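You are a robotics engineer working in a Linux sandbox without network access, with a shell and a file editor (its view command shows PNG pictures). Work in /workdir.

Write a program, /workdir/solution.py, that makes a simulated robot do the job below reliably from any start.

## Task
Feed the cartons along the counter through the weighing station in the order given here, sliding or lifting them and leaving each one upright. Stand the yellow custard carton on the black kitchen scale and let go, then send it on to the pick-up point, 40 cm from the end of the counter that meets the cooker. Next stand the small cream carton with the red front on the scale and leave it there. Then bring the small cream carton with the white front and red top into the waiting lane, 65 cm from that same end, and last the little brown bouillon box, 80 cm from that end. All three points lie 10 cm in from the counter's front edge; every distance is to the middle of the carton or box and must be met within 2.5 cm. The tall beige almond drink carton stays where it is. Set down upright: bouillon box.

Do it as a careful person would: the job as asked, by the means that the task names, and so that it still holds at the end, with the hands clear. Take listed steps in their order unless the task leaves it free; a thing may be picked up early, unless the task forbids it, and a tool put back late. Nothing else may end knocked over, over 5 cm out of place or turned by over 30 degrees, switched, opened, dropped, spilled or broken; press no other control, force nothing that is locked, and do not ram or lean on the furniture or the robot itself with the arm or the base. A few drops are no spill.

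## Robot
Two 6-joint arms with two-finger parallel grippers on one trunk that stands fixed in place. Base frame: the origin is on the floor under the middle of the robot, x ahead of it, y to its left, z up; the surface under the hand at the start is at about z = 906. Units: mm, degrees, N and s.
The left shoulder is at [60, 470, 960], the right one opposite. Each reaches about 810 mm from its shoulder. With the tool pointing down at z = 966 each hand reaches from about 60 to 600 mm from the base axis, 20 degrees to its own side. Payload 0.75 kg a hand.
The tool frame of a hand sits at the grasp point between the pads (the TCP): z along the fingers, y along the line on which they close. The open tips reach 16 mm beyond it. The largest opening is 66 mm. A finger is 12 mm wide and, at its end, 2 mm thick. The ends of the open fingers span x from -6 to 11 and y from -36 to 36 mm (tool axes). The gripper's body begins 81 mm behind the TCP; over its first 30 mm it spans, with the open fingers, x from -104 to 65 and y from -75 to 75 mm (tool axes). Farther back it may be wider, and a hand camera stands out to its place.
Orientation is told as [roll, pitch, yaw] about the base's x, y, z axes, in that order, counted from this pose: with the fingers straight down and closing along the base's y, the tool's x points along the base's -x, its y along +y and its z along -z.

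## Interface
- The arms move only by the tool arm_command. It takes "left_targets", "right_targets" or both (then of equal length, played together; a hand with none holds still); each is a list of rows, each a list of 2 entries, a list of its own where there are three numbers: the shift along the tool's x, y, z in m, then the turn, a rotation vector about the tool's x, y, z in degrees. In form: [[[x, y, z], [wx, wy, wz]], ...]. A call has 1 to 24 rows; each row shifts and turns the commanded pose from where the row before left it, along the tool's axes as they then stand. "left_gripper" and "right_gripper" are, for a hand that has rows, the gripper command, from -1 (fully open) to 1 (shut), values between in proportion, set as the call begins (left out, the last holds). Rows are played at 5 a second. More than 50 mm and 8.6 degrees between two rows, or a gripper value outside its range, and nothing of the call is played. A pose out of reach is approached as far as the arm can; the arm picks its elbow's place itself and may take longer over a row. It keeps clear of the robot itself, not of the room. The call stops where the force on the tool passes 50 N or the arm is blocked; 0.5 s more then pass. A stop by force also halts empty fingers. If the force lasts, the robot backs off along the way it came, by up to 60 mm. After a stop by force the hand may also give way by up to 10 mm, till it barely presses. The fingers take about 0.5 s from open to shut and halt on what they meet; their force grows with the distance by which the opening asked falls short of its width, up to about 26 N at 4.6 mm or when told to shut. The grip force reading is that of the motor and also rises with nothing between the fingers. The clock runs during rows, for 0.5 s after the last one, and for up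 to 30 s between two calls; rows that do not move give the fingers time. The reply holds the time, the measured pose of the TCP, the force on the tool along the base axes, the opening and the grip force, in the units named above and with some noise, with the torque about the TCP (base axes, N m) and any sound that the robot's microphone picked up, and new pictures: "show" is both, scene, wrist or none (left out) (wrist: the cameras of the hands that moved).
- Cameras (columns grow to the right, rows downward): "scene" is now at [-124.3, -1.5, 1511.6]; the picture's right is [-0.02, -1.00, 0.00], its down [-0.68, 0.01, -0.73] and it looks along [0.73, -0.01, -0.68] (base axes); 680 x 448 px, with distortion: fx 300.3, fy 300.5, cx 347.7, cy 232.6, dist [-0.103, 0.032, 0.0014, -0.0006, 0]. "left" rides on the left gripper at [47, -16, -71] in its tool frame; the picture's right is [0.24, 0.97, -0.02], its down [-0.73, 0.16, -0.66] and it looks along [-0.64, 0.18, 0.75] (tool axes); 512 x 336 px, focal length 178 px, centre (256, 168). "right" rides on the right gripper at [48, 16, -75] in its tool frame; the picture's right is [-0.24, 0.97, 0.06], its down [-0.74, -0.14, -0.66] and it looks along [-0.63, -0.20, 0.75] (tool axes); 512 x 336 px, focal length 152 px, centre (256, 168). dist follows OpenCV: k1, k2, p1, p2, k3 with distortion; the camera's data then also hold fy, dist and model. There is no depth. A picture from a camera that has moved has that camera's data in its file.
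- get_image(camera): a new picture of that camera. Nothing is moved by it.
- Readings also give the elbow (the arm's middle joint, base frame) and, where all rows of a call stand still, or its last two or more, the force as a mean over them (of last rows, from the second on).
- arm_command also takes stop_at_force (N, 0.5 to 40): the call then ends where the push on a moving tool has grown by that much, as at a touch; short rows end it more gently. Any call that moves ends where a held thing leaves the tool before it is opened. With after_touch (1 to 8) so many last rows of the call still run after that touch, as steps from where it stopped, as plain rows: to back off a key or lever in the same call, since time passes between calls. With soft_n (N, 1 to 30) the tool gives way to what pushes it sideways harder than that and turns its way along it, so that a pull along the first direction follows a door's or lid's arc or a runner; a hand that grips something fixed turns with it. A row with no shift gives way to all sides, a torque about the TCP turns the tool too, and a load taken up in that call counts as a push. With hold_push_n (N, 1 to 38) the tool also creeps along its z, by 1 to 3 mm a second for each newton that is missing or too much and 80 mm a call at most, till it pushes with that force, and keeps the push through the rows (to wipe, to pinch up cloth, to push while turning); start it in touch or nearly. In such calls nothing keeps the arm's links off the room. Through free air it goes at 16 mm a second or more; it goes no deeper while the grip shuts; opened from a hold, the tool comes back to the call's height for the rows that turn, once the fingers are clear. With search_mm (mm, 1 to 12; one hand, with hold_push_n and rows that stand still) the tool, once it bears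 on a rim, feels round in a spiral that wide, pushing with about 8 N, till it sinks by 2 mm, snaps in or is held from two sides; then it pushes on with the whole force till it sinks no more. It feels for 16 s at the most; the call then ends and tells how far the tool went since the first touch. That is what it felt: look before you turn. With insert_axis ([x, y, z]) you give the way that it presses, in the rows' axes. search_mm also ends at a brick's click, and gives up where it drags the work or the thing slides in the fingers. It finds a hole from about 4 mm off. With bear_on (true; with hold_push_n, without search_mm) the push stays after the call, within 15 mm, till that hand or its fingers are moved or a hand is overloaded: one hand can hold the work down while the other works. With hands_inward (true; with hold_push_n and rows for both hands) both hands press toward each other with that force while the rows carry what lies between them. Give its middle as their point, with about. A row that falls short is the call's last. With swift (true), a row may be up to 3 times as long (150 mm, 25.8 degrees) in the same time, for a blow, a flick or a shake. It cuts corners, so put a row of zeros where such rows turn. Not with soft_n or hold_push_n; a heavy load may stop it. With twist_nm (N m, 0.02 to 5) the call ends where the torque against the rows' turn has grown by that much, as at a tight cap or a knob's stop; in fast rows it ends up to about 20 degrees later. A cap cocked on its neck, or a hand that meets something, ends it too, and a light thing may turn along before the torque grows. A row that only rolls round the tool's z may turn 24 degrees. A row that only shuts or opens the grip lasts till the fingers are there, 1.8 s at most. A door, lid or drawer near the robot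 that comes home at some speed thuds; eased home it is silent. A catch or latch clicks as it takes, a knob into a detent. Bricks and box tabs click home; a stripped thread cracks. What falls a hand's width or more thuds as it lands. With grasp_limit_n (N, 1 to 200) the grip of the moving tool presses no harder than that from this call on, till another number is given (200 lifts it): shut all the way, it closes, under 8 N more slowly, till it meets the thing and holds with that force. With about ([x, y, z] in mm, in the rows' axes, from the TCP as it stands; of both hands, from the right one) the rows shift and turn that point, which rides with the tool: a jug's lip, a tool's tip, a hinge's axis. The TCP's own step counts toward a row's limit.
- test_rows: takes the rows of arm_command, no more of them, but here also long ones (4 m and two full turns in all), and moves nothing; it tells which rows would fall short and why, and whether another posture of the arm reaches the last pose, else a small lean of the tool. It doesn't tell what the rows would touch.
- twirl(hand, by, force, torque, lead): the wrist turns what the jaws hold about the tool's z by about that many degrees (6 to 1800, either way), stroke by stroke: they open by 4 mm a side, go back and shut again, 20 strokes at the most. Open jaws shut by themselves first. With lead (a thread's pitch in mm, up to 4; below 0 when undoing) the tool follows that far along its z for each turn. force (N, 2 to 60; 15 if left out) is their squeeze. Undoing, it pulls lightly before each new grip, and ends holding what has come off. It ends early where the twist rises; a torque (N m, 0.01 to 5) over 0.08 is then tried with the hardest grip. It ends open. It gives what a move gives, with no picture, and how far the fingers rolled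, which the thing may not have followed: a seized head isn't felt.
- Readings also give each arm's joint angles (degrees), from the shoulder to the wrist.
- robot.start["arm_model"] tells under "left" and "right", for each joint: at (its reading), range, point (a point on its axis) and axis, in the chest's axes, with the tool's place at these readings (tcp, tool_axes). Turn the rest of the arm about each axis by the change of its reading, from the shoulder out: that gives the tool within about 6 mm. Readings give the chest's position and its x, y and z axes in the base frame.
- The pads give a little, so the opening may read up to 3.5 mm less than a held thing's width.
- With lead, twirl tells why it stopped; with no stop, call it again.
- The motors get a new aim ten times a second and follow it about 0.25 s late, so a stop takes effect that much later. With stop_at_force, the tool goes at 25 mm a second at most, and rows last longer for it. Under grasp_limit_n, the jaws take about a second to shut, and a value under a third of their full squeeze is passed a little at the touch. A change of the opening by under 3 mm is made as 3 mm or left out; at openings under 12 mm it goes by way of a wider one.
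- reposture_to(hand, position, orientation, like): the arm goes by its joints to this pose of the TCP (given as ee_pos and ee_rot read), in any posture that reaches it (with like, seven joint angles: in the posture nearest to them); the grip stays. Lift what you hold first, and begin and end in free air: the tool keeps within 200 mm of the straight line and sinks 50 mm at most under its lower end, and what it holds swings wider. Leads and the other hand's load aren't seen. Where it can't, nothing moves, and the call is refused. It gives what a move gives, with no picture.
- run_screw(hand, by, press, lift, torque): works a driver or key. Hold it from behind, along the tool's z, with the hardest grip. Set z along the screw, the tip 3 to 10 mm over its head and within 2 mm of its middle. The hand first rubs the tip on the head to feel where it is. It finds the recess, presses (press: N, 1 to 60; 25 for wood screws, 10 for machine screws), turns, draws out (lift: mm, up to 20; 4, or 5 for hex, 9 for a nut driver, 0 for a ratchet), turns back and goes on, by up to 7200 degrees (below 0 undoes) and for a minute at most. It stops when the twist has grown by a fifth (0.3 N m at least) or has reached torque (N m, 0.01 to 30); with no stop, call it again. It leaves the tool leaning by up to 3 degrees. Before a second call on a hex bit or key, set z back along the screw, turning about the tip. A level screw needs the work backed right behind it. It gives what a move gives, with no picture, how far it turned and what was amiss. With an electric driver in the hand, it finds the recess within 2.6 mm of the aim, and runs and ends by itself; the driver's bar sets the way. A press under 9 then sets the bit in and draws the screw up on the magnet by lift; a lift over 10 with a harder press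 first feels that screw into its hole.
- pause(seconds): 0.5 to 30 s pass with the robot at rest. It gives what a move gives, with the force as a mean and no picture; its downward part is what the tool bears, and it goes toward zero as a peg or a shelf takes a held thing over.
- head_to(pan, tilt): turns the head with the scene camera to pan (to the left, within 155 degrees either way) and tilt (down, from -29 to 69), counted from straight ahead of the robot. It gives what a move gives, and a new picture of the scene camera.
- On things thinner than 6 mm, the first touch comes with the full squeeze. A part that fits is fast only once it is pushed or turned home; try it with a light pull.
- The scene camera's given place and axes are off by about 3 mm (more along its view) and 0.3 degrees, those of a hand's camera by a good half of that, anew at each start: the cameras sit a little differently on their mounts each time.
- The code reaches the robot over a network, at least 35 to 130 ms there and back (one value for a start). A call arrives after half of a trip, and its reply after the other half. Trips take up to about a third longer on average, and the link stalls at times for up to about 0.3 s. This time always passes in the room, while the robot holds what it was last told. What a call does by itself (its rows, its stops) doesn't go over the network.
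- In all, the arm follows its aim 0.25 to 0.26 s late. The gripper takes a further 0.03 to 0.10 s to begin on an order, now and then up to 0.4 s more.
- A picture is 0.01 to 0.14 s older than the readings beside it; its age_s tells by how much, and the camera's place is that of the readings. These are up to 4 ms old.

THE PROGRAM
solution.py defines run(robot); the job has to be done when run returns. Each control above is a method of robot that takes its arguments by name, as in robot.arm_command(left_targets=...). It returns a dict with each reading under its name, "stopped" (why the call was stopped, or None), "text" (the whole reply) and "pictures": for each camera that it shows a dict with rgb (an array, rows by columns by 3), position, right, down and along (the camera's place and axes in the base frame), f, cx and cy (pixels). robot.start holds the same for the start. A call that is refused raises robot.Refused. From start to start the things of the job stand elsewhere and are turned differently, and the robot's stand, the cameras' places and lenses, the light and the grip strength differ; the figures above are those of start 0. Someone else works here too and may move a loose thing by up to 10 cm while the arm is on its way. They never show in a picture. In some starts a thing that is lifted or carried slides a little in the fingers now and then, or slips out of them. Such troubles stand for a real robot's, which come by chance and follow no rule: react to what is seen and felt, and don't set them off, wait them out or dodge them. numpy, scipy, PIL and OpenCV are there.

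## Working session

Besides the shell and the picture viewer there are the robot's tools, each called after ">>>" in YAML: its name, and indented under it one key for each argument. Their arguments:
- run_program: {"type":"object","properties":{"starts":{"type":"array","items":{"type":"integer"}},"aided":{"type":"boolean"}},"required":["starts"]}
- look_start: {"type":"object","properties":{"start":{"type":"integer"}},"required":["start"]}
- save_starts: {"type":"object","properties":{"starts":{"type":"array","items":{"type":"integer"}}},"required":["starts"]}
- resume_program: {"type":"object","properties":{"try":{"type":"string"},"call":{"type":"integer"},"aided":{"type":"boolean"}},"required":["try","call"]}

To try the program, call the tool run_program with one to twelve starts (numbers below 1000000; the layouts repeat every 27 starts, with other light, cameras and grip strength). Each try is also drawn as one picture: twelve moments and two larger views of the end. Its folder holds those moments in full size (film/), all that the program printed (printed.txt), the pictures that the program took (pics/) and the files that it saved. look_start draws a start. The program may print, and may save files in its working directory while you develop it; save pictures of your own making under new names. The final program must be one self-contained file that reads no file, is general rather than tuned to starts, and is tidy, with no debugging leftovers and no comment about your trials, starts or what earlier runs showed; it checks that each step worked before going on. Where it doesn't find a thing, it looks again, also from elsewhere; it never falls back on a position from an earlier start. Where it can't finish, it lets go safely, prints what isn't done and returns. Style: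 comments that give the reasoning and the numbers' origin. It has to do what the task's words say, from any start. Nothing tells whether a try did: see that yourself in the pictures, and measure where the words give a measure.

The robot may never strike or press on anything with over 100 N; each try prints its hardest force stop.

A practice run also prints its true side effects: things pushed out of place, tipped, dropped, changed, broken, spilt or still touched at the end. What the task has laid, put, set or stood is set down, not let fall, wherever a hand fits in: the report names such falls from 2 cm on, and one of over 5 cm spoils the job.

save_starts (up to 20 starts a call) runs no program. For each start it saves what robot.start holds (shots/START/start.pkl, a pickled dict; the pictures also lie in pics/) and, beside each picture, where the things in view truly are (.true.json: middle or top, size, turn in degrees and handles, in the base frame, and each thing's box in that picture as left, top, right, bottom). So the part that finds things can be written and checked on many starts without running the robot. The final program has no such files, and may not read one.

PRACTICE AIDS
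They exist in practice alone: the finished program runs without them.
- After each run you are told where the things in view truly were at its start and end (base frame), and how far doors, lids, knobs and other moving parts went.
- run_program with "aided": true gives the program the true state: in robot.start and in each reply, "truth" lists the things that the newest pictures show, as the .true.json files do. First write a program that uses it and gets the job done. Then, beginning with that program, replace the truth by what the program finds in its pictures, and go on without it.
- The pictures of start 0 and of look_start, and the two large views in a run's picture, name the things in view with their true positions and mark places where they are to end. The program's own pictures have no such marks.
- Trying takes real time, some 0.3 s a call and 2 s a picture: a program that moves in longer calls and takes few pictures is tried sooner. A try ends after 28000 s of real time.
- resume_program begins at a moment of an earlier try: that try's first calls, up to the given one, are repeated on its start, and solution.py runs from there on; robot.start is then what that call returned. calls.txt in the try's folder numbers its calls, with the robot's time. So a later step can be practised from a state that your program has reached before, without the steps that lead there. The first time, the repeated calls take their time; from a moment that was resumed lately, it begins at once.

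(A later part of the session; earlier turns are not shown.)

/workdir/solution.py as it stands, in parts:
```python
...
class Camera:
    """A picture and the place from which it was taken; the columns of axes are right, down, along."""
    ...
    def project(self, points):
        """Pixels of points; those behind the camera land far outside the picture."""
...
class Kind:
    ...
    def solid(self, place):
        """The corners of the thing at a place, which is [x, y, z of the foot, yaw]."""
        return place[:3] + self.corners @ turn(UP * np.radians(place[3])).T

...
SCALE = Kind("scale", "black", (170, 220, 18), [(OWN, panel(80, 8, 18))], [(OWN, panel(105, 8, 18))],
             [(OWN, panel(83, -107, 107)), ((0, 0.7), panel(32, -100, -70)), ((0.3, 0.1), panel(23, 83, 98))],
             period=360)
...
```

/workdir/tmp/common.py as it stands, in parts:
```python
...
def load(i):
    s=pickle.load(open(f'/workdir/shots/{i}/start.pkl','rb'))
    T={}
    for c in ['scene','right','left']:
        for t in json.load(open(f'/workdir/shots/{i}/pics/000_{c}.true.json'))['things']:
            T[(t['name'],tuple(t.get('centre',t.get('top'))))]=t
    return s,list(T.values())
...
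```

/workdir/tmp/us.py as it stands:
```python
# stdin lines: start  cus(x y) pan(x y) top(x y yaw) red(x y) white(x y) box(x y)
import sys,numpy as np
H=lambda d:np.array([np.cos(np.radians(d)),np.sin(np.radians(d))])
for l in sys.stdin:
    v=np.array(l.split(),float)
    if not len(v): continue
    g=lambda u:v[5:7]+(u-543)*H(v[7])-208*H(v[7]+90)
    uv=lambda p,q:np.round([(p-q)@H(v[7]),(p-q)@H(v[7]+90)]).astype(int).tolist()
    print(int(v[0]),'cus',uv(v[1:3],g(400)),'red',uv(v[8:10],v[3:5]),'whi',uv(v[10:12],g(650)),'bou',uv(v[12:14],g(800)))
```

View /workdir/runs/030_start326/film.png

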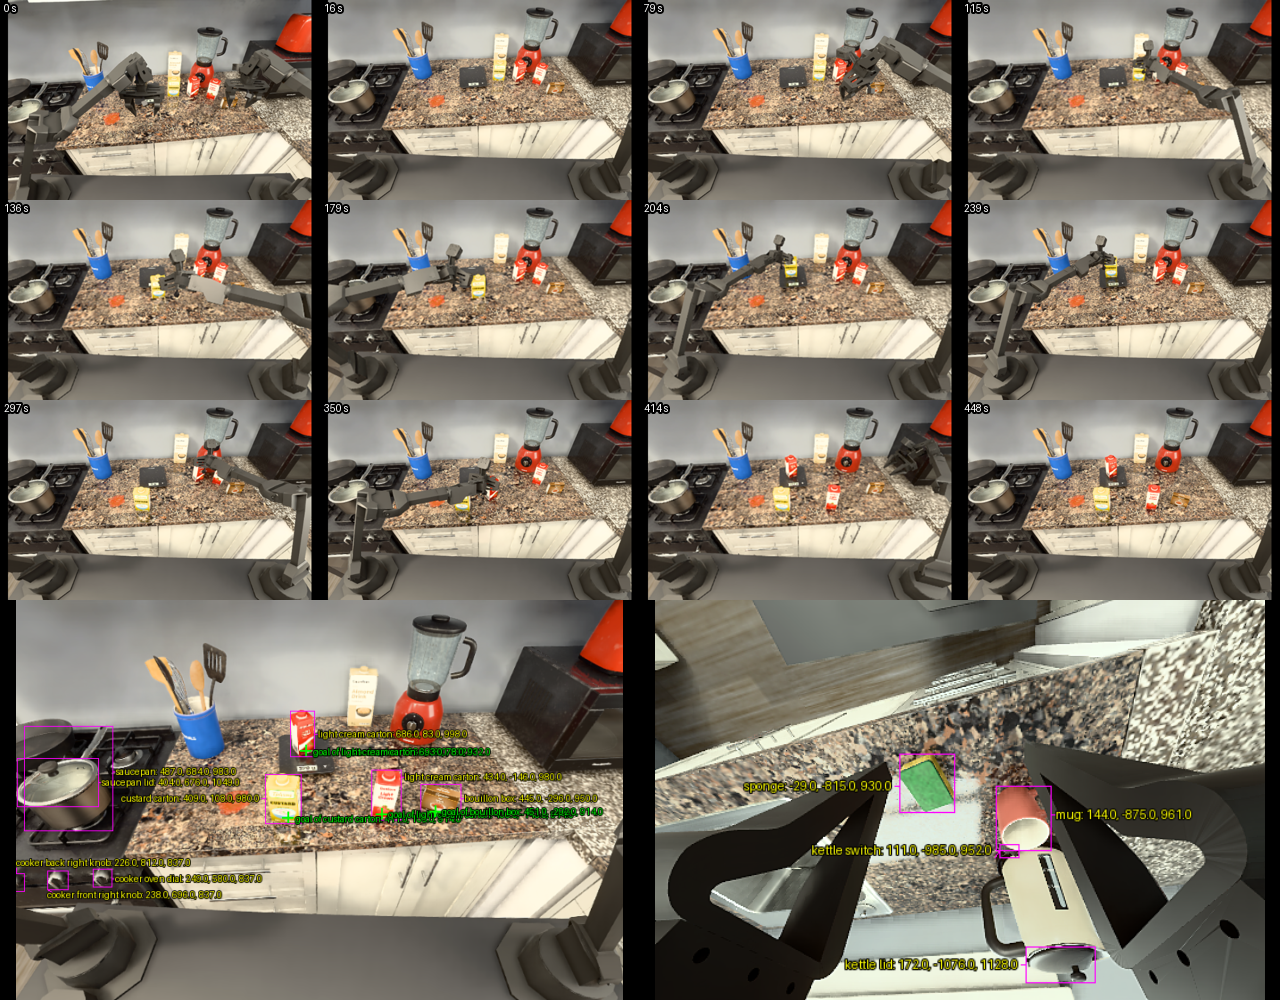

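View /workdir/runs/030_start72/film.png

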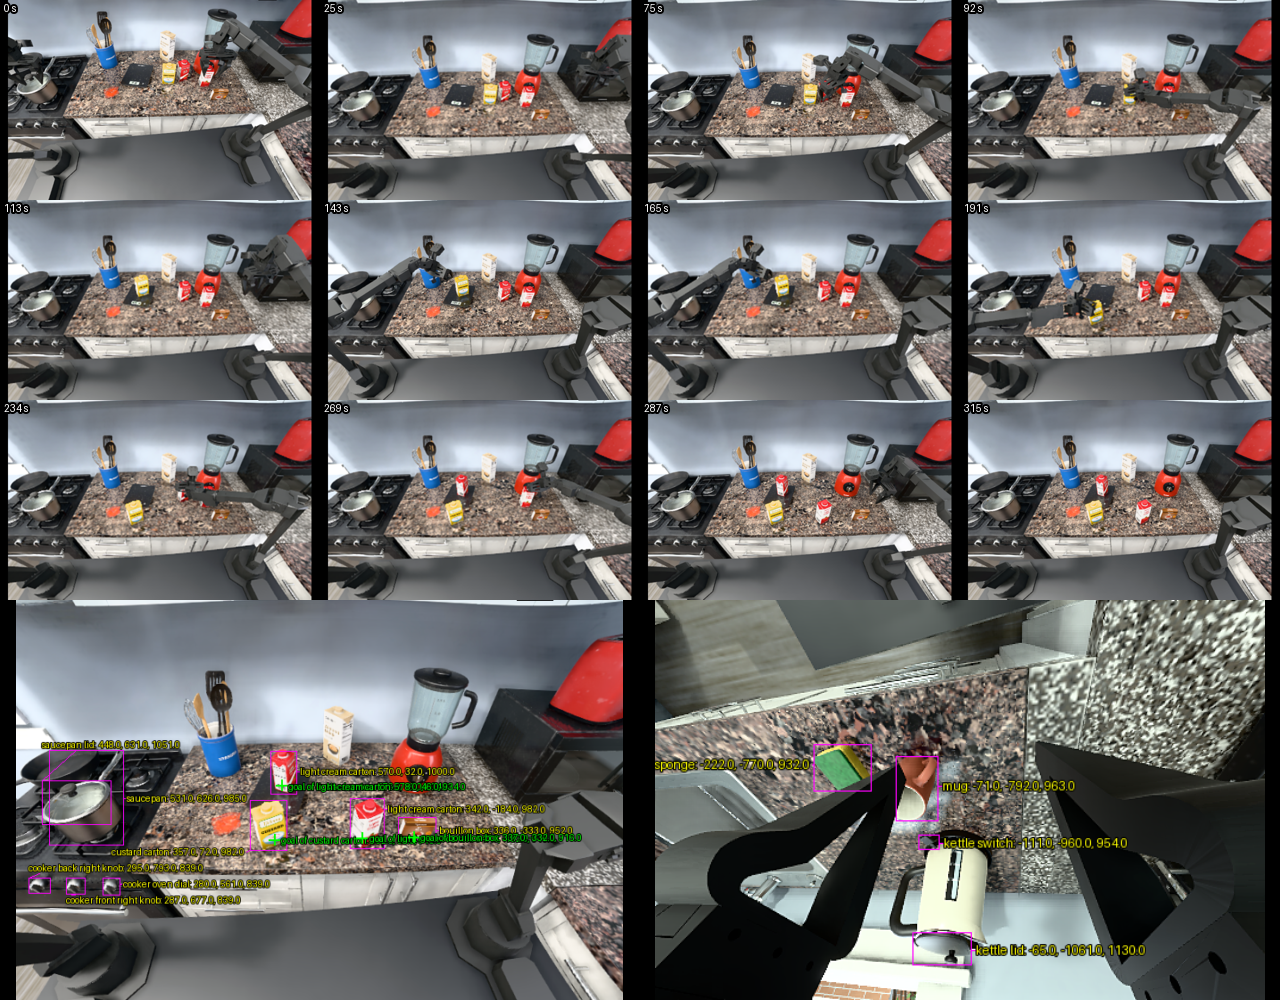

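>>> run_program:
  starts: [328,337,341,342,7351,50019,123456,654321]

```text
start 328: the program ran to its end; ended at 351 s after 159 calls; force stops 0; side effects: none; picture: runs/031_start328/film.png
truly, at the start (base frame, mm): custard carton middle [514.0, -85.0, 971.0], turned -94.0 degrees; kitchen scale pan top [572.0, 99.0, 922.0], turned -86.0 degrees; counter worktop top [588.0, 27.0, 904.0], turned -84.0 degrees; light cream carton middle [505.0, -179.0, 971.0], turned -133.0 degrees; light cream carton middle [485.0, -331.0, 971.0], turned -26.0 degrees; bouillon box middle [352.0, -394.0, 940.0], turned -84.0 degrees; lid middle [485.0, -331.0, 1035.0], turned -26.0 degrees; lid middle [505.0, -179.0, 1035.0], turned -133.0 degrees; kitchen scale tare button middle [471.0, 38.0, 923.0], slid to -0.0 (shut 0.0, open 2.0); lid middle [514.0, -85.0, 1035.0], turned -94.0 degrees; blender speed dial middle [617.0, -249.0, 989.0], turned to 0.0 degrees (shut 0.0, open 120.0); kitchen scale middle [554.0, 98.0, 913.0], turned -86.0 degrees; blender jug middle [704.0, -288.0, 1157.0], turned -99.0 degrees; blender lid middle [708.0, -264.0, 1267.0], turned -99.0 degrees; blender middle [708.0, -264.0, 979.0], turned -99.0 degrees
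truly, at the end (base frame, mm): custard carton middle [361.0, 148.0, 971.0], turned -86.0 degrees; kitchen scale pan top [572.0, 116.0, 922.0], turned -84.0 degrees; counter worktop top [588.0, 27.0, 904.0], turned -84.0 degrees; light cream carton middle [571.0, 111.0, 989.0], turned -103.0 degrees; light cream carton middle [389.0, -108.0, 971.0], turned 4.0 degrees; bouillon box middle [403.0, -255.0, 940.0], turned -87.0 degrees; saucepan lid middle [362.0, 719.0, 1040.0], turned 6.0 degrees; mug middle [152.0, -766.0, 952.0], turned 47.0 degrees; saucepan middle [444.0, 727.0, 973.0], turned 6.0 degrees; sponge middle [-75.0, -771.0, 921.0]; cooker oven dial middle [207.0, 623.0, 827.0], turned to 0.0 degrees (shut 0.0, open 260.0); kettle switch middle [64.0, -942.0, 942.0], turned to 0.0 degrees (shut 0.0, open 14.0); cooker front right knob middle [195.0, 739.0, 827.0], turned to 0.0 degrees (shut 0.0, open 160.0); kettle lid middle [126.0, -1033.0, 1119.0], turned to -0.0 degrees (shut 0.0, open 82.0); kettle middle [98.0, -1035.0, 1018.0], turned -174.0 degrees
truly, parts that move: kitchen scale tare button slides from 0 (shut) to 2 (open) mm: -0 at the start, -0 to -0 on the way, -0 at the end; blender speed dial turns from 0 (shut) to 120 (open) degrees: 0 at the start, 0 to 0 on the way, 0 at the end; cooker oven dial turns from 0 (shut) to 260 (open) degrees: 0 at the start, 0 to 0 on the way, 0 at the end; cooker front right knob turns from 0 (shut) to 160 (open) degrees: 0 at the start, 0 to 0 on the way, 0 at the end; cooker back right knob turns from 0 (shut) to 160 (open) degrees: 0 at the start, 0 to 0 on the way, 0 at the end; top sink unit drawer slides from 0 (shut) to 475 (open) mm: 0 at the start, 0 to 0 on the way, 0 at the end; top counter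 drawer slides from 0 (shut) to 475 (open) mm: 0 at the start, 0 to 0 on the way, 0 at the end; kettle lid turns from 0 (shut) to 82 (open) degrees: -0 at the start, -0 to -0 on the way, -0 at the end

start 337: the program ran to its end; ended at 373 s after 163 calls; force stops 0; side effects: none; picture: runs/031_start337/film.png
truly, at the start (base frame, mm): custard carton middle [548.0, -96.0, 982.0], turned -100.0 degrees; kitchen scale pan top [614.0, 61.0, 933.0], turned -87.0 degrees; light cream carton middle [541.0, -228.0, 982.0], turned -128.0 degrees; light cream carton middle [490.0, -354.0, 982.0], turned 133.0 degrees; bouillon box middle [366.0, -401.0, 951.0], turned -92.0 degrees; lid middle [490.0, -354.0, 1046.0], turned 133.0 degrees; saucepan lid middle [453.0, 648.0, 1051.0], turned -2.0 degrees; lid middle [541.0, -228.0, 1046.0], turned -128.0 degrees; saucepan middle [536.0, 645.0, 984.0], turned -2.0 degrees; lid middle [548.0, -96.0, 1046.0], turned -100.0 degrees; cooker oven dial middle [286.0, 574.0, 838.0], turned to 0.0 degrees (shut 0.0, open 260.0); blender speed dial middle [583.0, -436.0, 1000.0], turned to 0.0 degrees (shut 0.0, open 120.0); wooden spatula middle [728.0, 352.0, 1073.0], turned 165.0 degrees; cooker front right knob middle [290.0, 691.0, 838.0], turned to 0.0 degrees (shut 0.0, open 160.0); slotted spoon middle [735.0, 299.0, 1086.0], turned -135.0 degrees; kitchen scale tare button middle [513.0, 1.0, 935.0], slid to -0.0 (shut 0.0, open 2.0)
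truly, at the end (base frame, mm): custard carton middle [379.0, 85.0, 982.0], turned -121.0 degrees; counter worktop top [585.0, -67.0, 916.0], turned -92.0 degrees; light cream carton middle [602.0, 70.0, 1000.0], turned -103.0 degrees; light cream carton middle [372.0, -169.0, 982.0], turned 163.0 degrees; bouillon box middle [363.0, -320.0, 951.0], turned -92.0 degrees; mug middle [16.0, -773.0, 963.0], turned 35.0 degrees; saucepan lid middle [453.0, 648.0, 1051.0], turned -2.0 degrees; saucepan middle [536.0, 645.0, 984.0], turned -2.0 degrees; cooker oven dial middle [286.0, 574.0, 838.0], turned to 0.0 degrees (shut 0.0, open 260.0); cooker front right knob middle [290.0, 691.0, 838.0], turned to 0.0 degrees (shut 0.0, open 160.0); sponge middle [-179.0, -770.0, 932.0]; kettle switch middle [-63.0, -957.0, 953.0], turned to 0.0 degrees (shut 0.0, open 14.0); kettle lid middle [-15.0, -1056.0, 1130.0], turned to -0.0 degrees (shut 0.0, open 82.0); kettle middle [-43.0, -1055.0, 1029.0], turned 178.0 degrees
truly, parts that move: cooker oven dial turns from 0 (shut) to 260 (open) degrees: 0 at the start, 0 to 0 on the way, 0 at the end; blender speed dial turns from 0 (shut) to 120 (open) degrees: 0 at the start, 0 to 0 on the way, 0 at the end; cooker front right knob turns from 0 (shut) to 160 (open) degrees: 0 at the start, 0 to 0 on the way, 0 at the end; kitchen scale tare button slides from 0 (shut) to 2 (open) mm: -0 at the start, -0 to -0 on the way, -0 at the end; cooker back right knob turns from 0 (shut) to 160 (open) degrees: 0 at the start, 0 to 0 on the way, 0 at the end; top counter drawer slides from 0 (shut) to 475 (open) mm: 0 at the start, 0 to 0 on the way, 0 at the end; kettle lid turns from 0 (shut) to 82 (open) degrees: -0 at the start, -0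 to -0 on the way, -0 at the end; kettle switch turns from 0 (shut) to 14 (open) degrees: 0 at the start, 0 to 0 on the way, 0 at the end

start 341: the program ran to its end; ended at 432 s after 199 calls; force stops 0; side effects: none; picture: runs/031_start341/film.png
truly, at the start (base frame, mm): custard carton middle [565.0, -127.0, 985.0], turned -88.0 degrees; kitchen scale pan top [632.0, 74.0, 936.0], turned -83.0 degrees; counter worktop top [627.0, -46.0, 918.0], turned -87.0 degrees; light cream carton middle [569.0, -230.0, 985.0], turned 27.0 degrees; light cream carton middle [546.0, -358.0, 985.0], turned 11.0 degrees; bouillon box middle [430.0, -411.0, 954.0], turned -87.0 degrees; saucepan lid middle [431.0, 654.0, 1054.0], turned 3.0 degrees; lid middle [546.0, -358.0, 1049.0], turned 11.0 degrees; lid middle [569.0, -230.0, 1049.0], turned 27.0 degrees; saucepan middle [514.0, 659.0, 987.0], turned 3.0 degrees; lid middle [565.0, -127.0, 1049.0], turned -88.0 degrees; cooker oven dial middle [272.0, 565.0, 841.0], turned to 0.0 degrees (shut 0.0, open 260.0); cooker front right knob middle [265.0, 681.0, 841.0], turned to 0.0 degrees (shut 0.0, open 160.0); blender jug middle [685.0, -446.0, 1171.0], turned -123.0 degrees; slotted spoon middle [697.0, 369.0, 1089.0], turned 142.0 degrees; kitchen scale tare button middle [536.0, 7.0, 937.0], slid to -0.0 (shut 0.0, open 2.0)
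truly, at the end (base frame, mm): custard carton middle [407.0, 84.0, 985.0], turned -53.0 degrees; kitchen scale pan top [632.0, 74.0, 936.0], turned -83.0 degrees; counter worktop top [627.0, -46.0, 918.0], turned -87.0 degrees; light cream carton middle [618.0, 83.0, 1003.0], turned 48.0 degrees; light cream carton middle [423.0, -166.0, 985.0], turned 53.0 degrees; bouillon box middle [428.0, -318.0, 954.0], turned -87.0 degrees; mug middle [157.0, -809.0, 966.0], turned -31.0 degrees; saucepan lid middle [431.0, 654.0, 1054.0], turned 3.0 degrees; sponge middle [-69.0, -816.0, 935.0]; saucepan middle [514.0, 659.0, 987.0], turned 3.0 degrees; cooker oven dial middle [272.0, 565.0, 841.0], turned to 0.0 degrees (shut 0.0, open 260.0); cooker front right knob middle [265.0, 681.0, 841.0], turned to 0.0 degrees (shut 0.0, open 160.0); kettle switch middle [63.0, -992.0, 956.0], turned to 0.0 degrees (shut 0.0, open 14.0); cooker back right knob middle [259.0, 797.0, 841.0], turned to 0.0 degrees (shut 0.0, open 160.0); kettle lid middle [120.0, -1086.0, 1133.0], turned to -0.0 degrees (shut 0.0, open 82.0)
truly, parts that move: cooker oven dial turns from 0 (shut) to 260 (open) degrees: 0 at the start, 0 to 0 on the way, 0 at the end; cooker front right knob turns from 0 (shut) to 160 (open) degrees: 0 at the start, 0 to 0 on the way, 0 at the end; kitchen scale tare button slides from 0 (shut) to 2 (open) mm: -0 at the start, -0 to -0 on the way, -0 at the end; cooker back right knob turns from 0 (shut) to 160 (open) degrees: 0 at the start, 0 to 0 on the way, 0 at the end; blender speed dial turns from 0 (shut) to 120 (open) degrees: 0 at the start, 0 to 0 on the way, 0 at the end; top counter drawer slides from 0 (shut) to 475 (open) mm: 0 at the start, 0 to 0 on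 the way, 0 at the end; kettle lid turns from 0 (shut) to 82 (open) degrees: -0 at the start, -0 to -0 on the way, -0 at the end; kettle switch turns from 0 (shut) to 14 (open) degrees: 0 at the start, 0 to 0 on the way, 0 at the end

start 342: the program ran to its end; ended at 296 s after 127 calls; force stops 0; side effects: none; picture: runs/031_start342/film.png
truly, at the start (base frame, mm): custard carton middle [487.0, -136.0, 982.0], turned -99.0 degrees; kitchen scale pan top [578.0, 46.0, 934.0], turned -106.0 degrees; counter worktop top [561.0, -88.0, 916.0], turned -94.0 degrees; light cream carton middle [510.0, -228.0, 982.0], turned 103.0 degrees; light cream carton middle [451.0, -357.0, 982.0], turned 85.0 degrees; bouillon box middle [324.0, -400.0, 952.0], turned -94.0 degrees; lid middle [451.0, -357.0, 1047.0], turned 85.0 degrees; lid middle [510.0, -228.0, 1047.0], turned 103.0 degrees; saucepan lid middle [448.0, 631.0, 1051.0], turned -4.0 degrees; lid middle [487.0, -136.0, 1047.0], turned -99.0 degrees; saucepan middle [531.0, 626.0, 985.0], turned -4.0 degrees; blender jug middle [583.0, -438.0, 1168.0], turned -109.0 degrees; cooker oven dial middle [280.0, 561.0, 839.0], turned to 0.0 degrees (shut 0.0, open 260.0); blender lid middle [591.0, -414.0, 1278.0], turned -109.0 degrees; blender middle [591.0, -414.0, 991.0], turned -109.0 degrees; cooker front right knob middle [287.0, 677.0, 839.0], turned to 0.0 degrees (shut 0.0, open 160.0)
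truly, at the end (base frame, mm): custard carton middle [358.0, 73.0, 982.0], turned -98.0 degrees; kitchen scale pan top [578.0, 46.0, 934.0], turned -106.0 degrees; counter worktop top [561.0, -88.0, 916.0], turned -94.0 degrees; light cream carton middle [572.0, 39.0, 1000.0], turned 149.0 degrees; light cream carton middle [342.0, -185.0, 982.0], turned 114.0 degrees; bouillon box middle [333.0, -332.0, 952.0], turned -121.0 degrees; mug middle [-71.0, -792.0, 963.0], turned 35.0 degrees; saucepan lid middle [448.0, 631.0, 1051.0], turned -4.0 degrees; saucepan middle [531.0, 626.0, 985.0], turned -4.0 degrees; cooker oven dial middle [280.0, 561.0, 839.0], turned to 0.0 degrees (shut 0.0, open 260.0); cooker front right knob middle [287.0, 677.0, 839.0], turned to 0.0 degrees (shut 0.0, open 160.0); sponge middle [-222.0, -770.0, 932.0]; kettle switch middle [-111.0, -960.0, 954.0], turned to 0.0 degrees (shut 0.0, open 14.0); cooker back right knob middle [295.0, 793.0, 839.0], turned to 0.0 degrees (shut 0.0, open 160.0); kettle lid middle [-65.0, -1061.0, 1130.0], turned to -0.0 degrees (shut 0.0, open 82.0); kettle middle [-93.0, -1058.0, 1030.0], turned 176.0 degrees
truly, parts that move: cooker oven dial turns from 0 (shut) to 260 (open) degrees: 0 at the start, 0 to 0 on the way, 0 at the end; cooker front right knob turns from 0 (shut) to 160 (open) degrees: 0 at the start, 0 to 0 on the way, 0 at the end; cooker back right knob turns from 0 (shut) to 160 (open) degrees: 0 at the start, 0 to 0 on the way, 0 at the end; microwave door turns from 0 (shut) to 100 (open) degrees: 0 at the start, 0 to 0 on the way, 0 at the end; blender speed dial turns from 0 (shut) to 120 (open) degrees: 0 at the start, 0 to 0 on the way, 0 at the end; kitchen scale tare button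 slides from 0 (shut) to 2 (open) mm: -0 at the start, -0 to -0 on the way, -0 at the end; top counter drawer slides from 0 (shut) to 475 (open) mm: 0 at the start, 0 to 0 on the way, 0 at the end; kettle lid turns from 0 (shut) to 82 (open) degrees: -0 at the start, -0 to -0 on the way, -0 at the end

start 7351: the program ran to its end; ended at 252 s after 120 calls; force stops 0; side effects: none; picture: runs/031_start7351/film.png
truly, at the start (base frame, mm): custard carton middle [511.0, -484.0, 982.0], turned -89.0 degrees; kitchen scale pan top [581.0, -295.0, 933.0], turned -79.0 degrees; counter worktop top [563.0, -355.0, 915.0], turned -94.0 degrees; light cream carton middle [506.0, -622.0, 982.0], turned -170.0 degrees; light cream carton middle [469.0, -697.0, 982.0], turned 48.0 degrees; bouillon box middle [313.0, -738.0, 951.0], turned -94.0 degrees; lid middle [511.0, -484.0, 1046.0], turned -89.0 degrees; saucepan lid middle [450.0, 364.0, 1050.0], turned -4.0 degrees; lid middle [506.0, -622.0, 1046.0], turned -170.0 degrees; saucepan middle [533.0, 359.0, 984.0], turned -4.0 degrees; lid middle [469.0, -697.0, 1046.0], turned 48.0 degrees; kitchen scale tare button middle [489.0, -368.0, 934.0], slid to -0.0 (shut 0.0, open 2.0); cooker back right knob middle [296.0, 527.0, 838.0], turned to 0.0 degrees (shut 0.0, open 160.0); cooker front right knob middle [289.0, 410.0, 838.0], turned to 0.0 degrees (shut 0.0, open 160.0); blender speed dial middle [575.0, -674.0, 1000.0], turned to 0.0 degrees (shut 0.0, open 120.0); cooker back left knob middle [304.0, 643.0, 838.0], turned to 0.0 degrees (shut 0.0, open 160.0)
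truly, at the end (base frame, mm): custard carton middle [359.0, -204.0, 982.0], turned -77.0 degrees; kitchen scale pan top [581.0, -295.0, 933.0], turned -79.0 degrees; counter worktop top [563.0, -355.0, 915.0], turned -94.0 degrees; light cream carton middle [586.0, -295.0, 1000.0], turned -148.0 degrees; light cream carton middle [349.0, -445.0, 982.0], turned 80.0 degrees; bouillon box middle [337.0, -594.0, 951.0], turned -68.0 degrees; cooker back left knob middle [304.0, 643.0, 838.0], turned to 0.0 degrees (shut 0.0, open 160.0); cooker back right knob middle [296.0, 527.0, 838.0], turned to 0.0 degrees (shut 0.0, open 160.0); saucepan lid middle [450.0, 364.0, 1050.0], turned -4.0 degrees; cooker front left knob middle [311.0, 759.0, 838.0], turned to 0.0 degrees (shut 0.0, open 160.0); lid middle [349.0, -445.0, 1046.0], turned 80.0 degrees; cooker front right knob middle [289.0, 410.0, 838.0], turned to 0.0 degrees (shut 0.0, open 160.0); saucepan middle [533.0, 359.0, 984.0], turned -4.0 degrees
truly, parts that move: kitchen scale tare button slides from 0 (shut) to 2 (open) mm: -0 at the start, -0 to -0 on the way, -0 at the end; cooker back right knob turns from 0 (shut) to 160 (open) degrees: 0 at the start, 0 to 0 on the way, 0 at the end; cooker front right knob turns from 0 (shut) to 160 (open) degrees: 0 at the start, 0 to 0 on the way, 0 at the end; blender speed dial turns from 0 (shut) to 120 (open) degrees: 0 at the start, 0 to 0 on the way, 0 at the end; cooker back left knob turns from 0 (shut) to 160 (open) degrees: 0 at the start, 0 to 0 on the way, 0 at the end; cooker front left knob turns from 0 (shut) to 160 (open) degrees: 0 at the start, 0 to 0 on the way, 0 at the end; top counter drawer slides from 0 (shut) to 475 (open) mm: 0 at the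 start, 0 to 0 on the way, 0 at the end

start 50019: the program ran to its end; ended at 240 s after 111 calls; force stops 0; side effects: none; picture: runs/031_start50019/film.png
truly, at the start (base frame, mm): custard carton middle [517.0, -173.0, 984.0], turned -107.0 degrees; kitchen scale pan top [585.0, -3.0, 936.0], turned -93.0 degrees; counter worktop top [599.0, -83.0, 918.0], turned -90.0 degrees; light cream carton middle [500.0, -281.0, 984.0], turned -76.0 degrees; light cream carton middle [460.0, -400.0, 984.0], turned 59.0 degrees; bouillon box middle [374.0, -434.0, 954.0], turned -90.0 degrees; saucepan lid middle [442.0, 627.0, 1053.0], turned 0.0 degrees; lid middle [460.0, -400.0, 1049.0], turned 59.0 degrees; lid middle [500.0, -281.0, 1049.0], turned -76.0 degrees; saucepan middle [525.0, 627.0, 987.0], turned 0.0 degrees; lid middle [517.0, -173.0, 1049.0], turned -107.0 degrees; cooker oven dial middle [278.0, 547.0, 841.0], turned to 0.0 degrees (shut 0.0, open 260.0); blender speed dial middle [552.0, -349.0, 1003.0], turned to 0.0 degrees (shut 0.0, open 120.0); blender jug middle [612.0, -424.0, 1170.0], turned -126.0 degrees; blender lid middle [627.0, -404.0, 1280.0], turned -126.0 degrees; cooker front right knob middle [278.0, 664.0, 841.0], turned to 0.0 degrees (shut 0.0, open 160.0)
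truly, at the end (base frame, mm): custard carton middle [391.0, 53.0, 984.0], turned -74.0 degrees; counter worktop top [599.0, -83.0, 918.0], turned -90.0 degrees; light cream carton middle [580.0, -8.0, 1002.0], turned -57.0 degrees; light cream carton middle [389.0, -190.0, 984.0], turned 89.0 degrees; bouillon box middle [389.0, -339.0, 954.0], turned -92.0 degrees; mug middle [27.0, -784.0, 965.0], turned 26.0 degrees; saucepan lid middle [442.0, 627.0, 1053.0], turned 0.0 degrees; saucepan middle [525.0, 627.0, 987.0], turned 0.0 degrees; sponge middle [-141.0, -812.0, 934.0]; cooker front right knob middle [278.0, 664.0, 841.0], turned to 0.0 degrees (shut 0.0, open 160.0); cooker oven dial middle [278.0, 547.0, 841.0], turned to 0.0 degrees (shut 0.0, open 260.0); cooker back right knob middle [278.0, 780.0, 841.0], turned to 0.0 degrees (shut 0.0, open 160.0); kettle switch middle [-18.0, -996.0, 956.0], turned to 0.0 degrees (shut 0.0, open 14.0); kettle lid middle [34.0, -1093.0, 1133.0], turned to -0.0 degrees (shut 0.0, open 82.0); cooker back left knob middle [279.0, 896.0, 841.0], turned to 0.0 degrees (shut 0.0, open 160.0)
truly, parts that move: cooker oven dial turns from 0 (shut) to 260 (open) degrees: 0 at the start, 0 to 0 on the way, 0 at the end; blender speed dial turns from 0 (shut) to 120 (open) degrees: 0 at the start, 0 to 0 on the way, 0 at the end; cooker front right knob turns from 0 (shut) to 160 (open) degrees: 0 at the start, 0 to 0 on the way, 0 at the end; cooker back right knob turns from 0 (shut) to 160 (open) degrees: 0 at the start, 0 to 0 on the way, 0 at the end; cooker back left knob turns from 0 (shut) to 160 (open) degrees: 0 at the start, 0 to 0 on the way, 0 at the end; kitchen scale tare button slides from 0 (shut) to 2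 (open) mm: -0 at the start, -0 to -0 on the way, -0 at the end; top counter drawer slides from 0 (shut) to 475 (open) mm: 0 at the start, 0 to 0 on the way, 0 at the end; kettle switch turns from 0 (shut) to 14 (open) degrees: 0 at the start, 0 to 0 on the way, 0 at the end

start 123456: the program ran to its end; ended at 244 s after 109 calls; force stops 0; side effects: none; picture: runs/031_start123456/film.png
truly, at the start (base frame, mm): custard carton middle [458.0, -193.0, 970.0], turned -77.0 degrees; kitchen scale pan top [546.0, -30.0, 922.0], turned -110.0 degrees; counter worktop top [536.0, -34.0, 904.0], turned -91.0 degrees; light cream carton middle [461.0, -315.0, 970.0], turned 171.0 degrees; light cream carton middle [414.0, -429.0, 970.0], turned 91.0 degrees; bouillon box middle [266.0, -469.0, 940.0], turned -91.0 degrees; lid middle [414.0, -429.0, 1035.0], turned 91.0 degrees; lid middle [461.0, -315.0, 1035.0], turned 171.0 degrees; saucepan lid middle [393.0, 679.0, 1039.0], turned -1.0 degrees; blender speed dial middle [567.0, -450.0, 988.0], turned to 0.0 degrees (shut 0.0, open 120.0); wooden spatula middle [639.0, 373.0, 1061.0], turned 158.0 degrees; saucepan middle [476.0, 678.0, 973.0], turned -1.0 degrees; blender jug middle [656.0, -486.0, 1156.0], turned -97.0 degrees; lid middle [458.0, -193.0, 1035.0], turned -77.0 degrees; slotted spoon middle [639.0, 319.0, 1075.0], turned -142.0 degrees; blender lid middle [659.0, -461.0, 1266.0], turned -97.0 degrees
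truly, at the end (base frame, mm): custard carton middle [330.0, 108.0, 970.0], turned -69.0 degrees; kitchen scale pan top [546.0, -30.0, 922.0], turned -110.0 degrees; counter worktop top [536.0, -34.0, 904.0], turned -91.0 degrees; light cream carton middle [547.0, -33.0, 988.0], turned -153.0 degrees; light cream carton middle [325.0, -142.0, 970.0], turned 135.0 degrees; bouillon box middle [318.0, -293.0, 940.0], turned -91.0 degrees; saucepan lid middle [393.0, 679.0, 1039.0], turned -1.0 degrees; mug middle [-65.0, -737.0, 951.0], turned 63.0 degrees; saucepan middle [476.0, 678.0, 973.0], turned -1.0 degrees; cooker oven dial middle [228.0, 603.0, 827.0], turned to 0.0 degrees (shut 0.0, open 260.0); sponge middle [-186.0, -728.0, 920.0]; cooker front right knob middle [230.0, 719.0, 827.0], turned to 0.0 degrees (shut 0.0, open 160.0); kettle lid middle [-49.0, -1032.0, 1118.0], turned to -0.0 degrees (shut 0.0, open 82.0); kettle switch middle [-99.0, -934.0, 942.0], turned to 0.0 degrees (shut 0.0, open 14.0); kettle middle [-77.0, -1031.0, 1018.0], turned 179.0 degrees; microwave door middle [438.0, -866.0, 1045.0], turned to 0.0 degrees (shut 0.0, open 100.0)
truly, parts that move: blender speed dial turns from 0 (shut) to 120 (open) degrees: 0 at the start, 0 to 0 on the way, 0 at the end; cooker oven dial turns from 0 (shut) to 260 (open) degrees: 0 at the start, 0 to 0 on the way, 0 at the end; cooker front right knob turns from 0 (shut) to 160 (open) degrees: 0 at the start, 0 to 0 on the way, 0 at the end; microwave door turns from 0 (shut) to 100 (open) degrees: 0 at the start, 0 to 0 on the way, 0 at the end; kitchen scale tare button slides from 0 (shut) to 2 (open) mm: -0 at the start, -0 to -0 on the way, -0 at the end; top counter drawer slides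 from 0 (shut) to 475 (open) mm: 0 at the start, 0 to 0 on the way, 0 at the end; cooker back right knob turns from 0 (shut) to 160 (open) degrees: 0 at the start, 0 to 0 on the way, 0 at the end; kettle lid turns from 0 (shut) to 82 (open) degrees: -0 at the start, -0 to -0 on the way, -0 at the end

start 654321: the program ran to its end; ended at 225 s after 106 calls; force stops 0; side effects: none; picture: runs/031_start654321/film.png
truly, at the start (base frame, mm): custard carton middle [639.0, -471.0, 976.0], turned -103.0 degrees; kitchen scale pan top [692.0, -292.0, 928.0], turned -88.0 degrees; counter worktop top [669.0, -320.0, 910.0], turned -84.0 degrees; light cream carton middle [645.0, -566.0, 976.0], turned 136.0 degrees; light cream carton middle [609.0, -654.0, 976.0], turned -101.0 degrees; bouillon box middle [508.0, -729.0, 946.0], turned -84.0 degrees; saucepan lid middle [439.0, 371.0, 1045.0], turned 6.0 degrees; saucepan middle [522.0, 379.0, 979.0], turned 6.0 degrees; kitchen scale tare button middle [589.0, -350.0, 929.0], slid to -0.0 (shut 0.0, open 2.0); lid middle [639.0, -471.0, 1041.0], turned -103.0 degrees; cooker back right knob middle [261.0, 506.0, 833.0], turned to 0.0 degrees (shut 0.0, open 160.0); cooker front right knob middle [273.0, 390.0, 833.0], turned to 0.0 degrees (shut 0.0, open 160.0); cooker back left knob middle [249.0, 621.0, 833.0], turned to 0.0 degrees (shut 0.0, open 160.0); lid middle [645.0, -566.0, 1041.0], turned 136.0 degrees; cooker oven dial middle [285.0, 274.0, 833.0], turned to 0.0 degrees (shut 0.0, open 260.0); kitchen scale middle [674.0, -293.0, 919.0], turned -88.0 degrees
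truly, at the end (base frame, mm): custard carton middle [443.0, -199.0, 976.0], turned -75.0 degrees; kitchen scale pan top [692.0, -292.0, 928.0], turned -88.0 degrees; counter worktop top [669.0, -320.0, 910.0], turned -84.0 degrees; light cream carton middle [695.0, -295.0, 994.0], turned 176.0 degrees; light cream carton middle [468.0, -444.0, 976.0], turned -79.0 degrees; bouillon box middle [484.0, -591.0, 946.0], turned -59.0 degrees; cooker back left knob middle [249.0, 621.0, 833.0], turned to 0.0 degrees (shut 0.0, open 160.0); cooker back right knob middle [261.0, 506.0, 833.0], turned to 0.0 degrees (shut 0.0, open 160.0); cooker front left knob middle [237.0, 737.0, 833.0], turned to 0.0 degrees (shut 0.0, open 160.0); saucepan lid middle [439.0, 371.0, 1045.0], turned 6.0 degrees; saucepan middle [522.0, 379.0, 979.0], turned 6.0 degrees; cooker front right knob middle [273.0, 390.0, 833.0], turned to 0.0 degrees (shut 0.0, open 160.0)
truly, parts that move: kitchen scale tare button slides from 0 (shut) to 2 (open) mm: -0 at the start, -0 to -0 on the way, -0 at the end; cooker back right knob turns from 0 (shut) to 160 (open) degrees: 0 at the start, 0 to 0 on the way, 0 at the end; cooker front right knob turns from 0 (shut) to 160 (open) degrees: 0 at the start, 0 to 0 on the way, 0 at the end; cooker back left knob turns from 0 (shut) to 160 (open) degrees: 0 at the start, 0 to 0 on the way, 0 at the end; cooker oven dial turns from 0 (shut) to 260 (open) degrees: 0 at the start, 0 to 0 on the way, 0 at the end; cooker front left knob turns from 0 (shut) to 160 (open) degrees: 0 at the start, 0 to 0 on the way, 0 at the end; top counter drawer slides from 0 (shut) to 475 (open) mm: 0 at the start, 0 to 0 on the way, 0 at the end; blender speed dial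 turns from 0 (shut) to 120 (open) degrees: 0 at the start, 0 to 0 on the way, 0 at the end
```

```bash
cd /workdir && python3 tmp/us.py <<E
328 361 148 572 116 588 27 -84 571 111 389 -108 403 -255
337 379 85 614 61 585 -67 -92 602 70 372 -169 363 -320
341 407 84 632 74 627 -46 -87 618 83 423 -166 428 -318
342 358 73 578 46 561 -88 -94 572 39 342 -185 333 -332
7351 359 -204 581 -295 563 -355 -94 586 -295 349 -445 337 -594
50019 391 53 585 -3 599 -83 -90 580 -8 389 -190 389 -339
123456 330 108 546 -30 536 -34 -91 547 -33 325 -142 318 -293
654321 443 -199 692 -292 669 -320 -84 695 -295 468 -444 484 -591
E
for s in 328 337 341 342 7351 50019 123456 654321; do echo == $s; cat runs/031_start$s/printed.txt; done; md5sum solution.py; ls runs/031_start328 runs/031_start328/pics | head -100; sed -n 1,70p runs/031_start328/calls.txt | cut -c1-200
```

```text
328 cus [-1, -5] red [5, -2] whi [6, -4] bou [4, -5]
337 cus [-2, -3] red [-9, -12] whi [2, -1] bou [4, -5]
341 cus [2, -5] red [-10, -14] whi [2, -2] bou [4, -5]
342 cus [-3, -6] red [7, -5] whi [5, -4] bou [2, -2]
7351 cus [7, -6] red [0, 5] whi [-2, 1] bou [-3, -1]
50019 cus [7, 0] red [5, -5] whi [0, -2] bou [-1, -2]
123456 cus [5, 0] red [3, 1] whi [5, -1] bou [6, -5]
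654321 cus [-1, -4] red [3, 3] whi [-5, -5] bou [-7, -4]
== 328
== 337
== 341
== 342
== 7351
== 50019
== 123456
== 654321
b7eedadab045f243625c3b109b18825b  solution.py
runs/031_start328:
calls.txt
film
film.png
pics
printed.txt
solution.py

runs/031_start328/pics:
000_left.json
000_left.png
000_right.json
000_right.png
000_scene.json
000_scene.png
007_scene.json
007_scene.png
008_scene.json
008_scene.png
012_right.json
012_right.png
015_right.json
015_right.png
017_right.json
017_right.png
020_right.json
020_right.png
022_right.json
022_right.png
025_right.json
025_right.png
026_scene.json
026_scene.png
033_left.json
033_left.png
036_left.json
036_left.png
038_left.json
038_left.png
041_left.json
041_left.png
043_left.json
043_left.png
046_left.json
046_left.png
047_scene.json
047_scene.png
049_left.json
049_left.png
056_scene.json
056_scene.png
072_left.json
072_left.png
074_left.json
074_left.png
075_scene.json
075_scene.png
077_left.json
077_left.png
078_scene.json
078_scene.png
080_left.json
080_left.png
087_scene.json
087_scene.png
098_left.json
098_left.png
104_right.json
104_right.png
105_scene.json
105_scene.png
107_right.json
107_right.png
113_scene.json
113_scene.png
121_right.json
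121_right.png
127_left.json
127_left.png
128_scene.json
128_scene.png
130_left.json
130_left.png
135_scene.json
135_scene.png
142_left.json
142_left.png
147_right.json
147_right.png
148_scene.json
148_scene.png
150_right.json
150_right.png
155_scene.json
155_scene.png
163_right.json
163_right.png
166_right.json
166_right.png
167_scene.json
1 3.4 s arm_command
2 6.6 s arm_command
3 9.9 s arm_command
4 13.1 s arm_command
5 14.2 s head_to
6 15.8 s head_to
7 28.4 s arm_command
8 31.6 s arm_command
9 31.6 s get_image
10 37.2 s arm_command
11 37.2 s get_image
12 40.6 s arm_command
13 40.6 s get_image
14 44.2 s arm_command
15 44.3 s get_image
16 47.8 s arm_command
17 47.9 s get_image
18 51.0 s arm_command
19 51.0 s get_image
20 81.0 s get_image
21 87.2 s arm_command
22 90.8 s arm_command
23 93.8 s arm_command
24 96.8 s arm_command
25 96.8 s get_image
26 102.6 s arm_command
27 102.7 s get_image
28 106.2 s arm_command
29 106.2 s get_image
30 109.9 s arm_command
31 110.0 s get_image
32 113.6 s arm_command
33 113.7 s get_image
34 117.0 s arm_command
35 117.1 s get_image
36 117.2 s get_image
37 120.2 s arm_command
38 120.3 s get_image
39 122.6 s arm_command
40 123.5 s arm_command
41 128.1 s arm_command
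42 130.1 s arm_command
43 130.1 s get_image
44 135.2 s arm_command
45 137.4 s arm_command
46 139.0 s arm_command
47 141.9 s arm_command
48 142.9 s arm_command
49 144.4 s arm_command
50 145.4 s arm_command
51 146.3 s arm_command
52 147.3 s arm_command
53 148.7 s arm_command
54 150.6 s arm_command
55 153.4 s arm_command
56 153.4 s get_image
57 157.6 s arm_command
58 157.7 s get_image
59 157.7 s get_image
60 160.8 s arm_command
61 160.9 s get_image
62 160.9 s get_image
63 164.0 s arm_command
64 164.1 s get_image
65 166.2 s arm_command
66 167.2 s arm_command
67 168.1 s arm_command
68 172.9 s arm_command
69 174.8 s arm_command
70 174.9 s get_image
```

View /workdir/runs/031_start328/film.png

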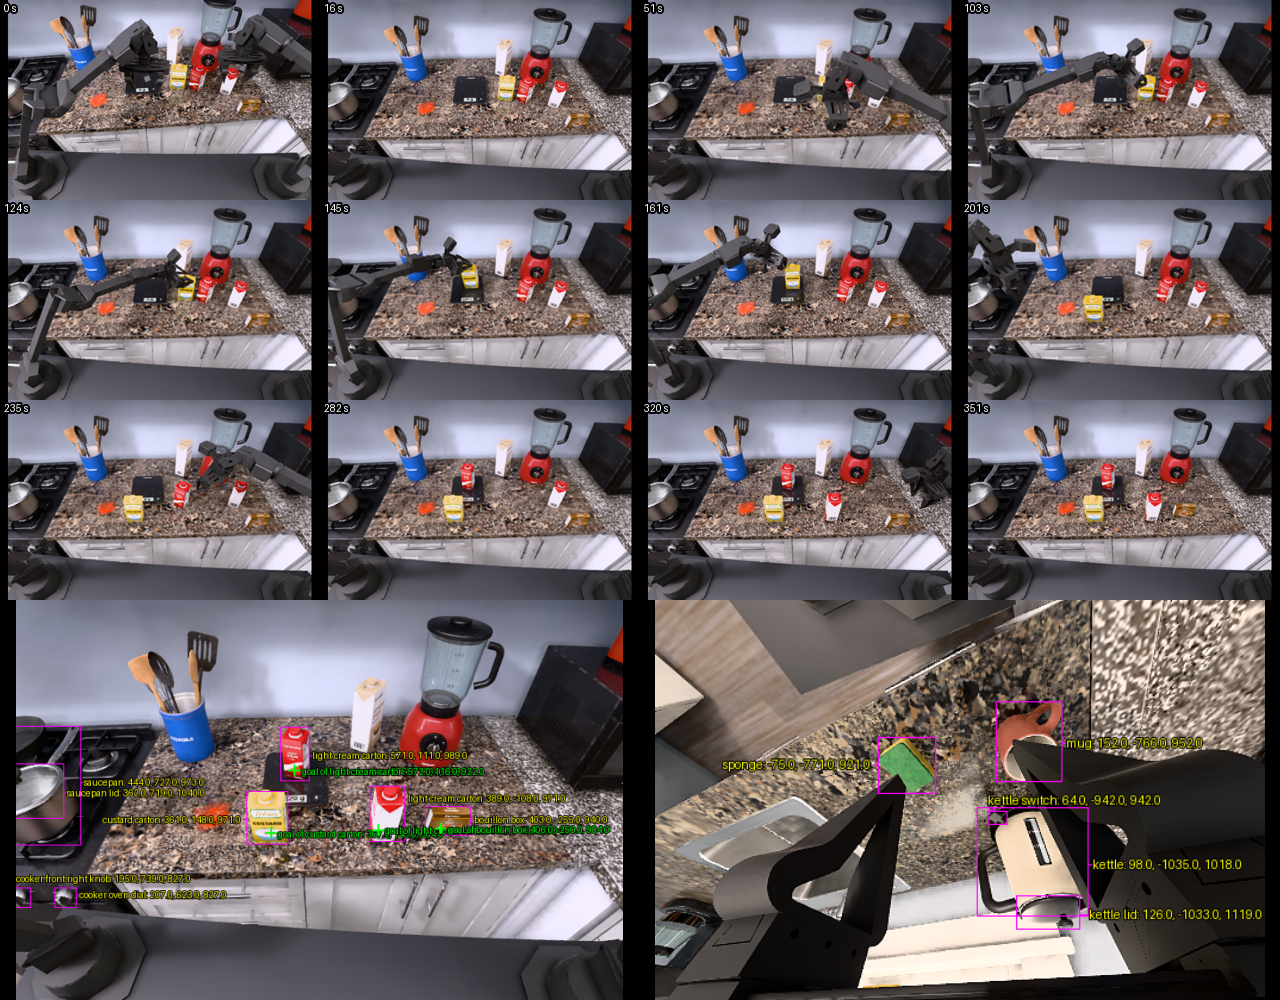

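```bash
cd /workdir && python3 - <<'E'
import json,numpy as np,cv2,glob,os
import solution as m
from PIL import Image
R='runs/031_start328/pics/'
tiles=[]
for f in sorted(glob.glob(R+'*_scene.png'))[2:14]:
    j=json.load(open(f[:-3]+'json'));rgb=np.array(Image.open(f).convert('RGB'))
    if not tiles: print(j)
    j=dict(j);j['rgb']=rgb
    try: c=m.Camera(j)
    except Exception as e: print(e);break
    pl=np.r_[554,98,904,-86.]
    px=c.project(m.SCALE.solid(pl)[1::2]);ctr=px.mean(0).astype(int)
    x0,y0=ctr[0]-70,ctr[1]-70
    t=cv2.resize(rgb[y0:y0+120,x0:x0+160],None,fx=2.5,fy=2.5,interpolation=cv2.INTER_CUBIC)
    for p in px: cv2.circle(t,tuple(((p-[x0,y0])*2.5).astype(int).tolist()),2,(0,255,0),-1)
    cv2.putText(t,os.path.basename(f),(4,16),0,.55,(255,255,0),2);tiles.append(t)
while len(tiles)%4: tiles.append(tiles[0]*0)
Image.fromarray(np.vstack([np.hstack(tiles[i:i+4]) for i in range(0,len(tiles),4)])).save('tmp/s328.png')
E
ls runs/031_start328/film
```

```text
{'position': [-125.8, 5.3, 1509.1], 'right': [0.0651, -0.9979, 0.0], 'down': [-0.7057, -0.046, -0.707], 'along': [0.7055, 0.046, -0.7072], 'f': 376.9, 'cx': 339.0, 'cy': 224.7, 'fy': 377.8, 'dist': [-0.0753, 0.01, 0.0007, 0.0002, 0], 'model': 'radial', 'age_s': 0.037}
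00_0s.png
01_16s.png
02_51s.png
03_103s.png
04_124s.png
05_145s.png
06_161s.png
07_201s.png
08_235s.png
09_282s.png
10_320s.png
11_351s.png
```

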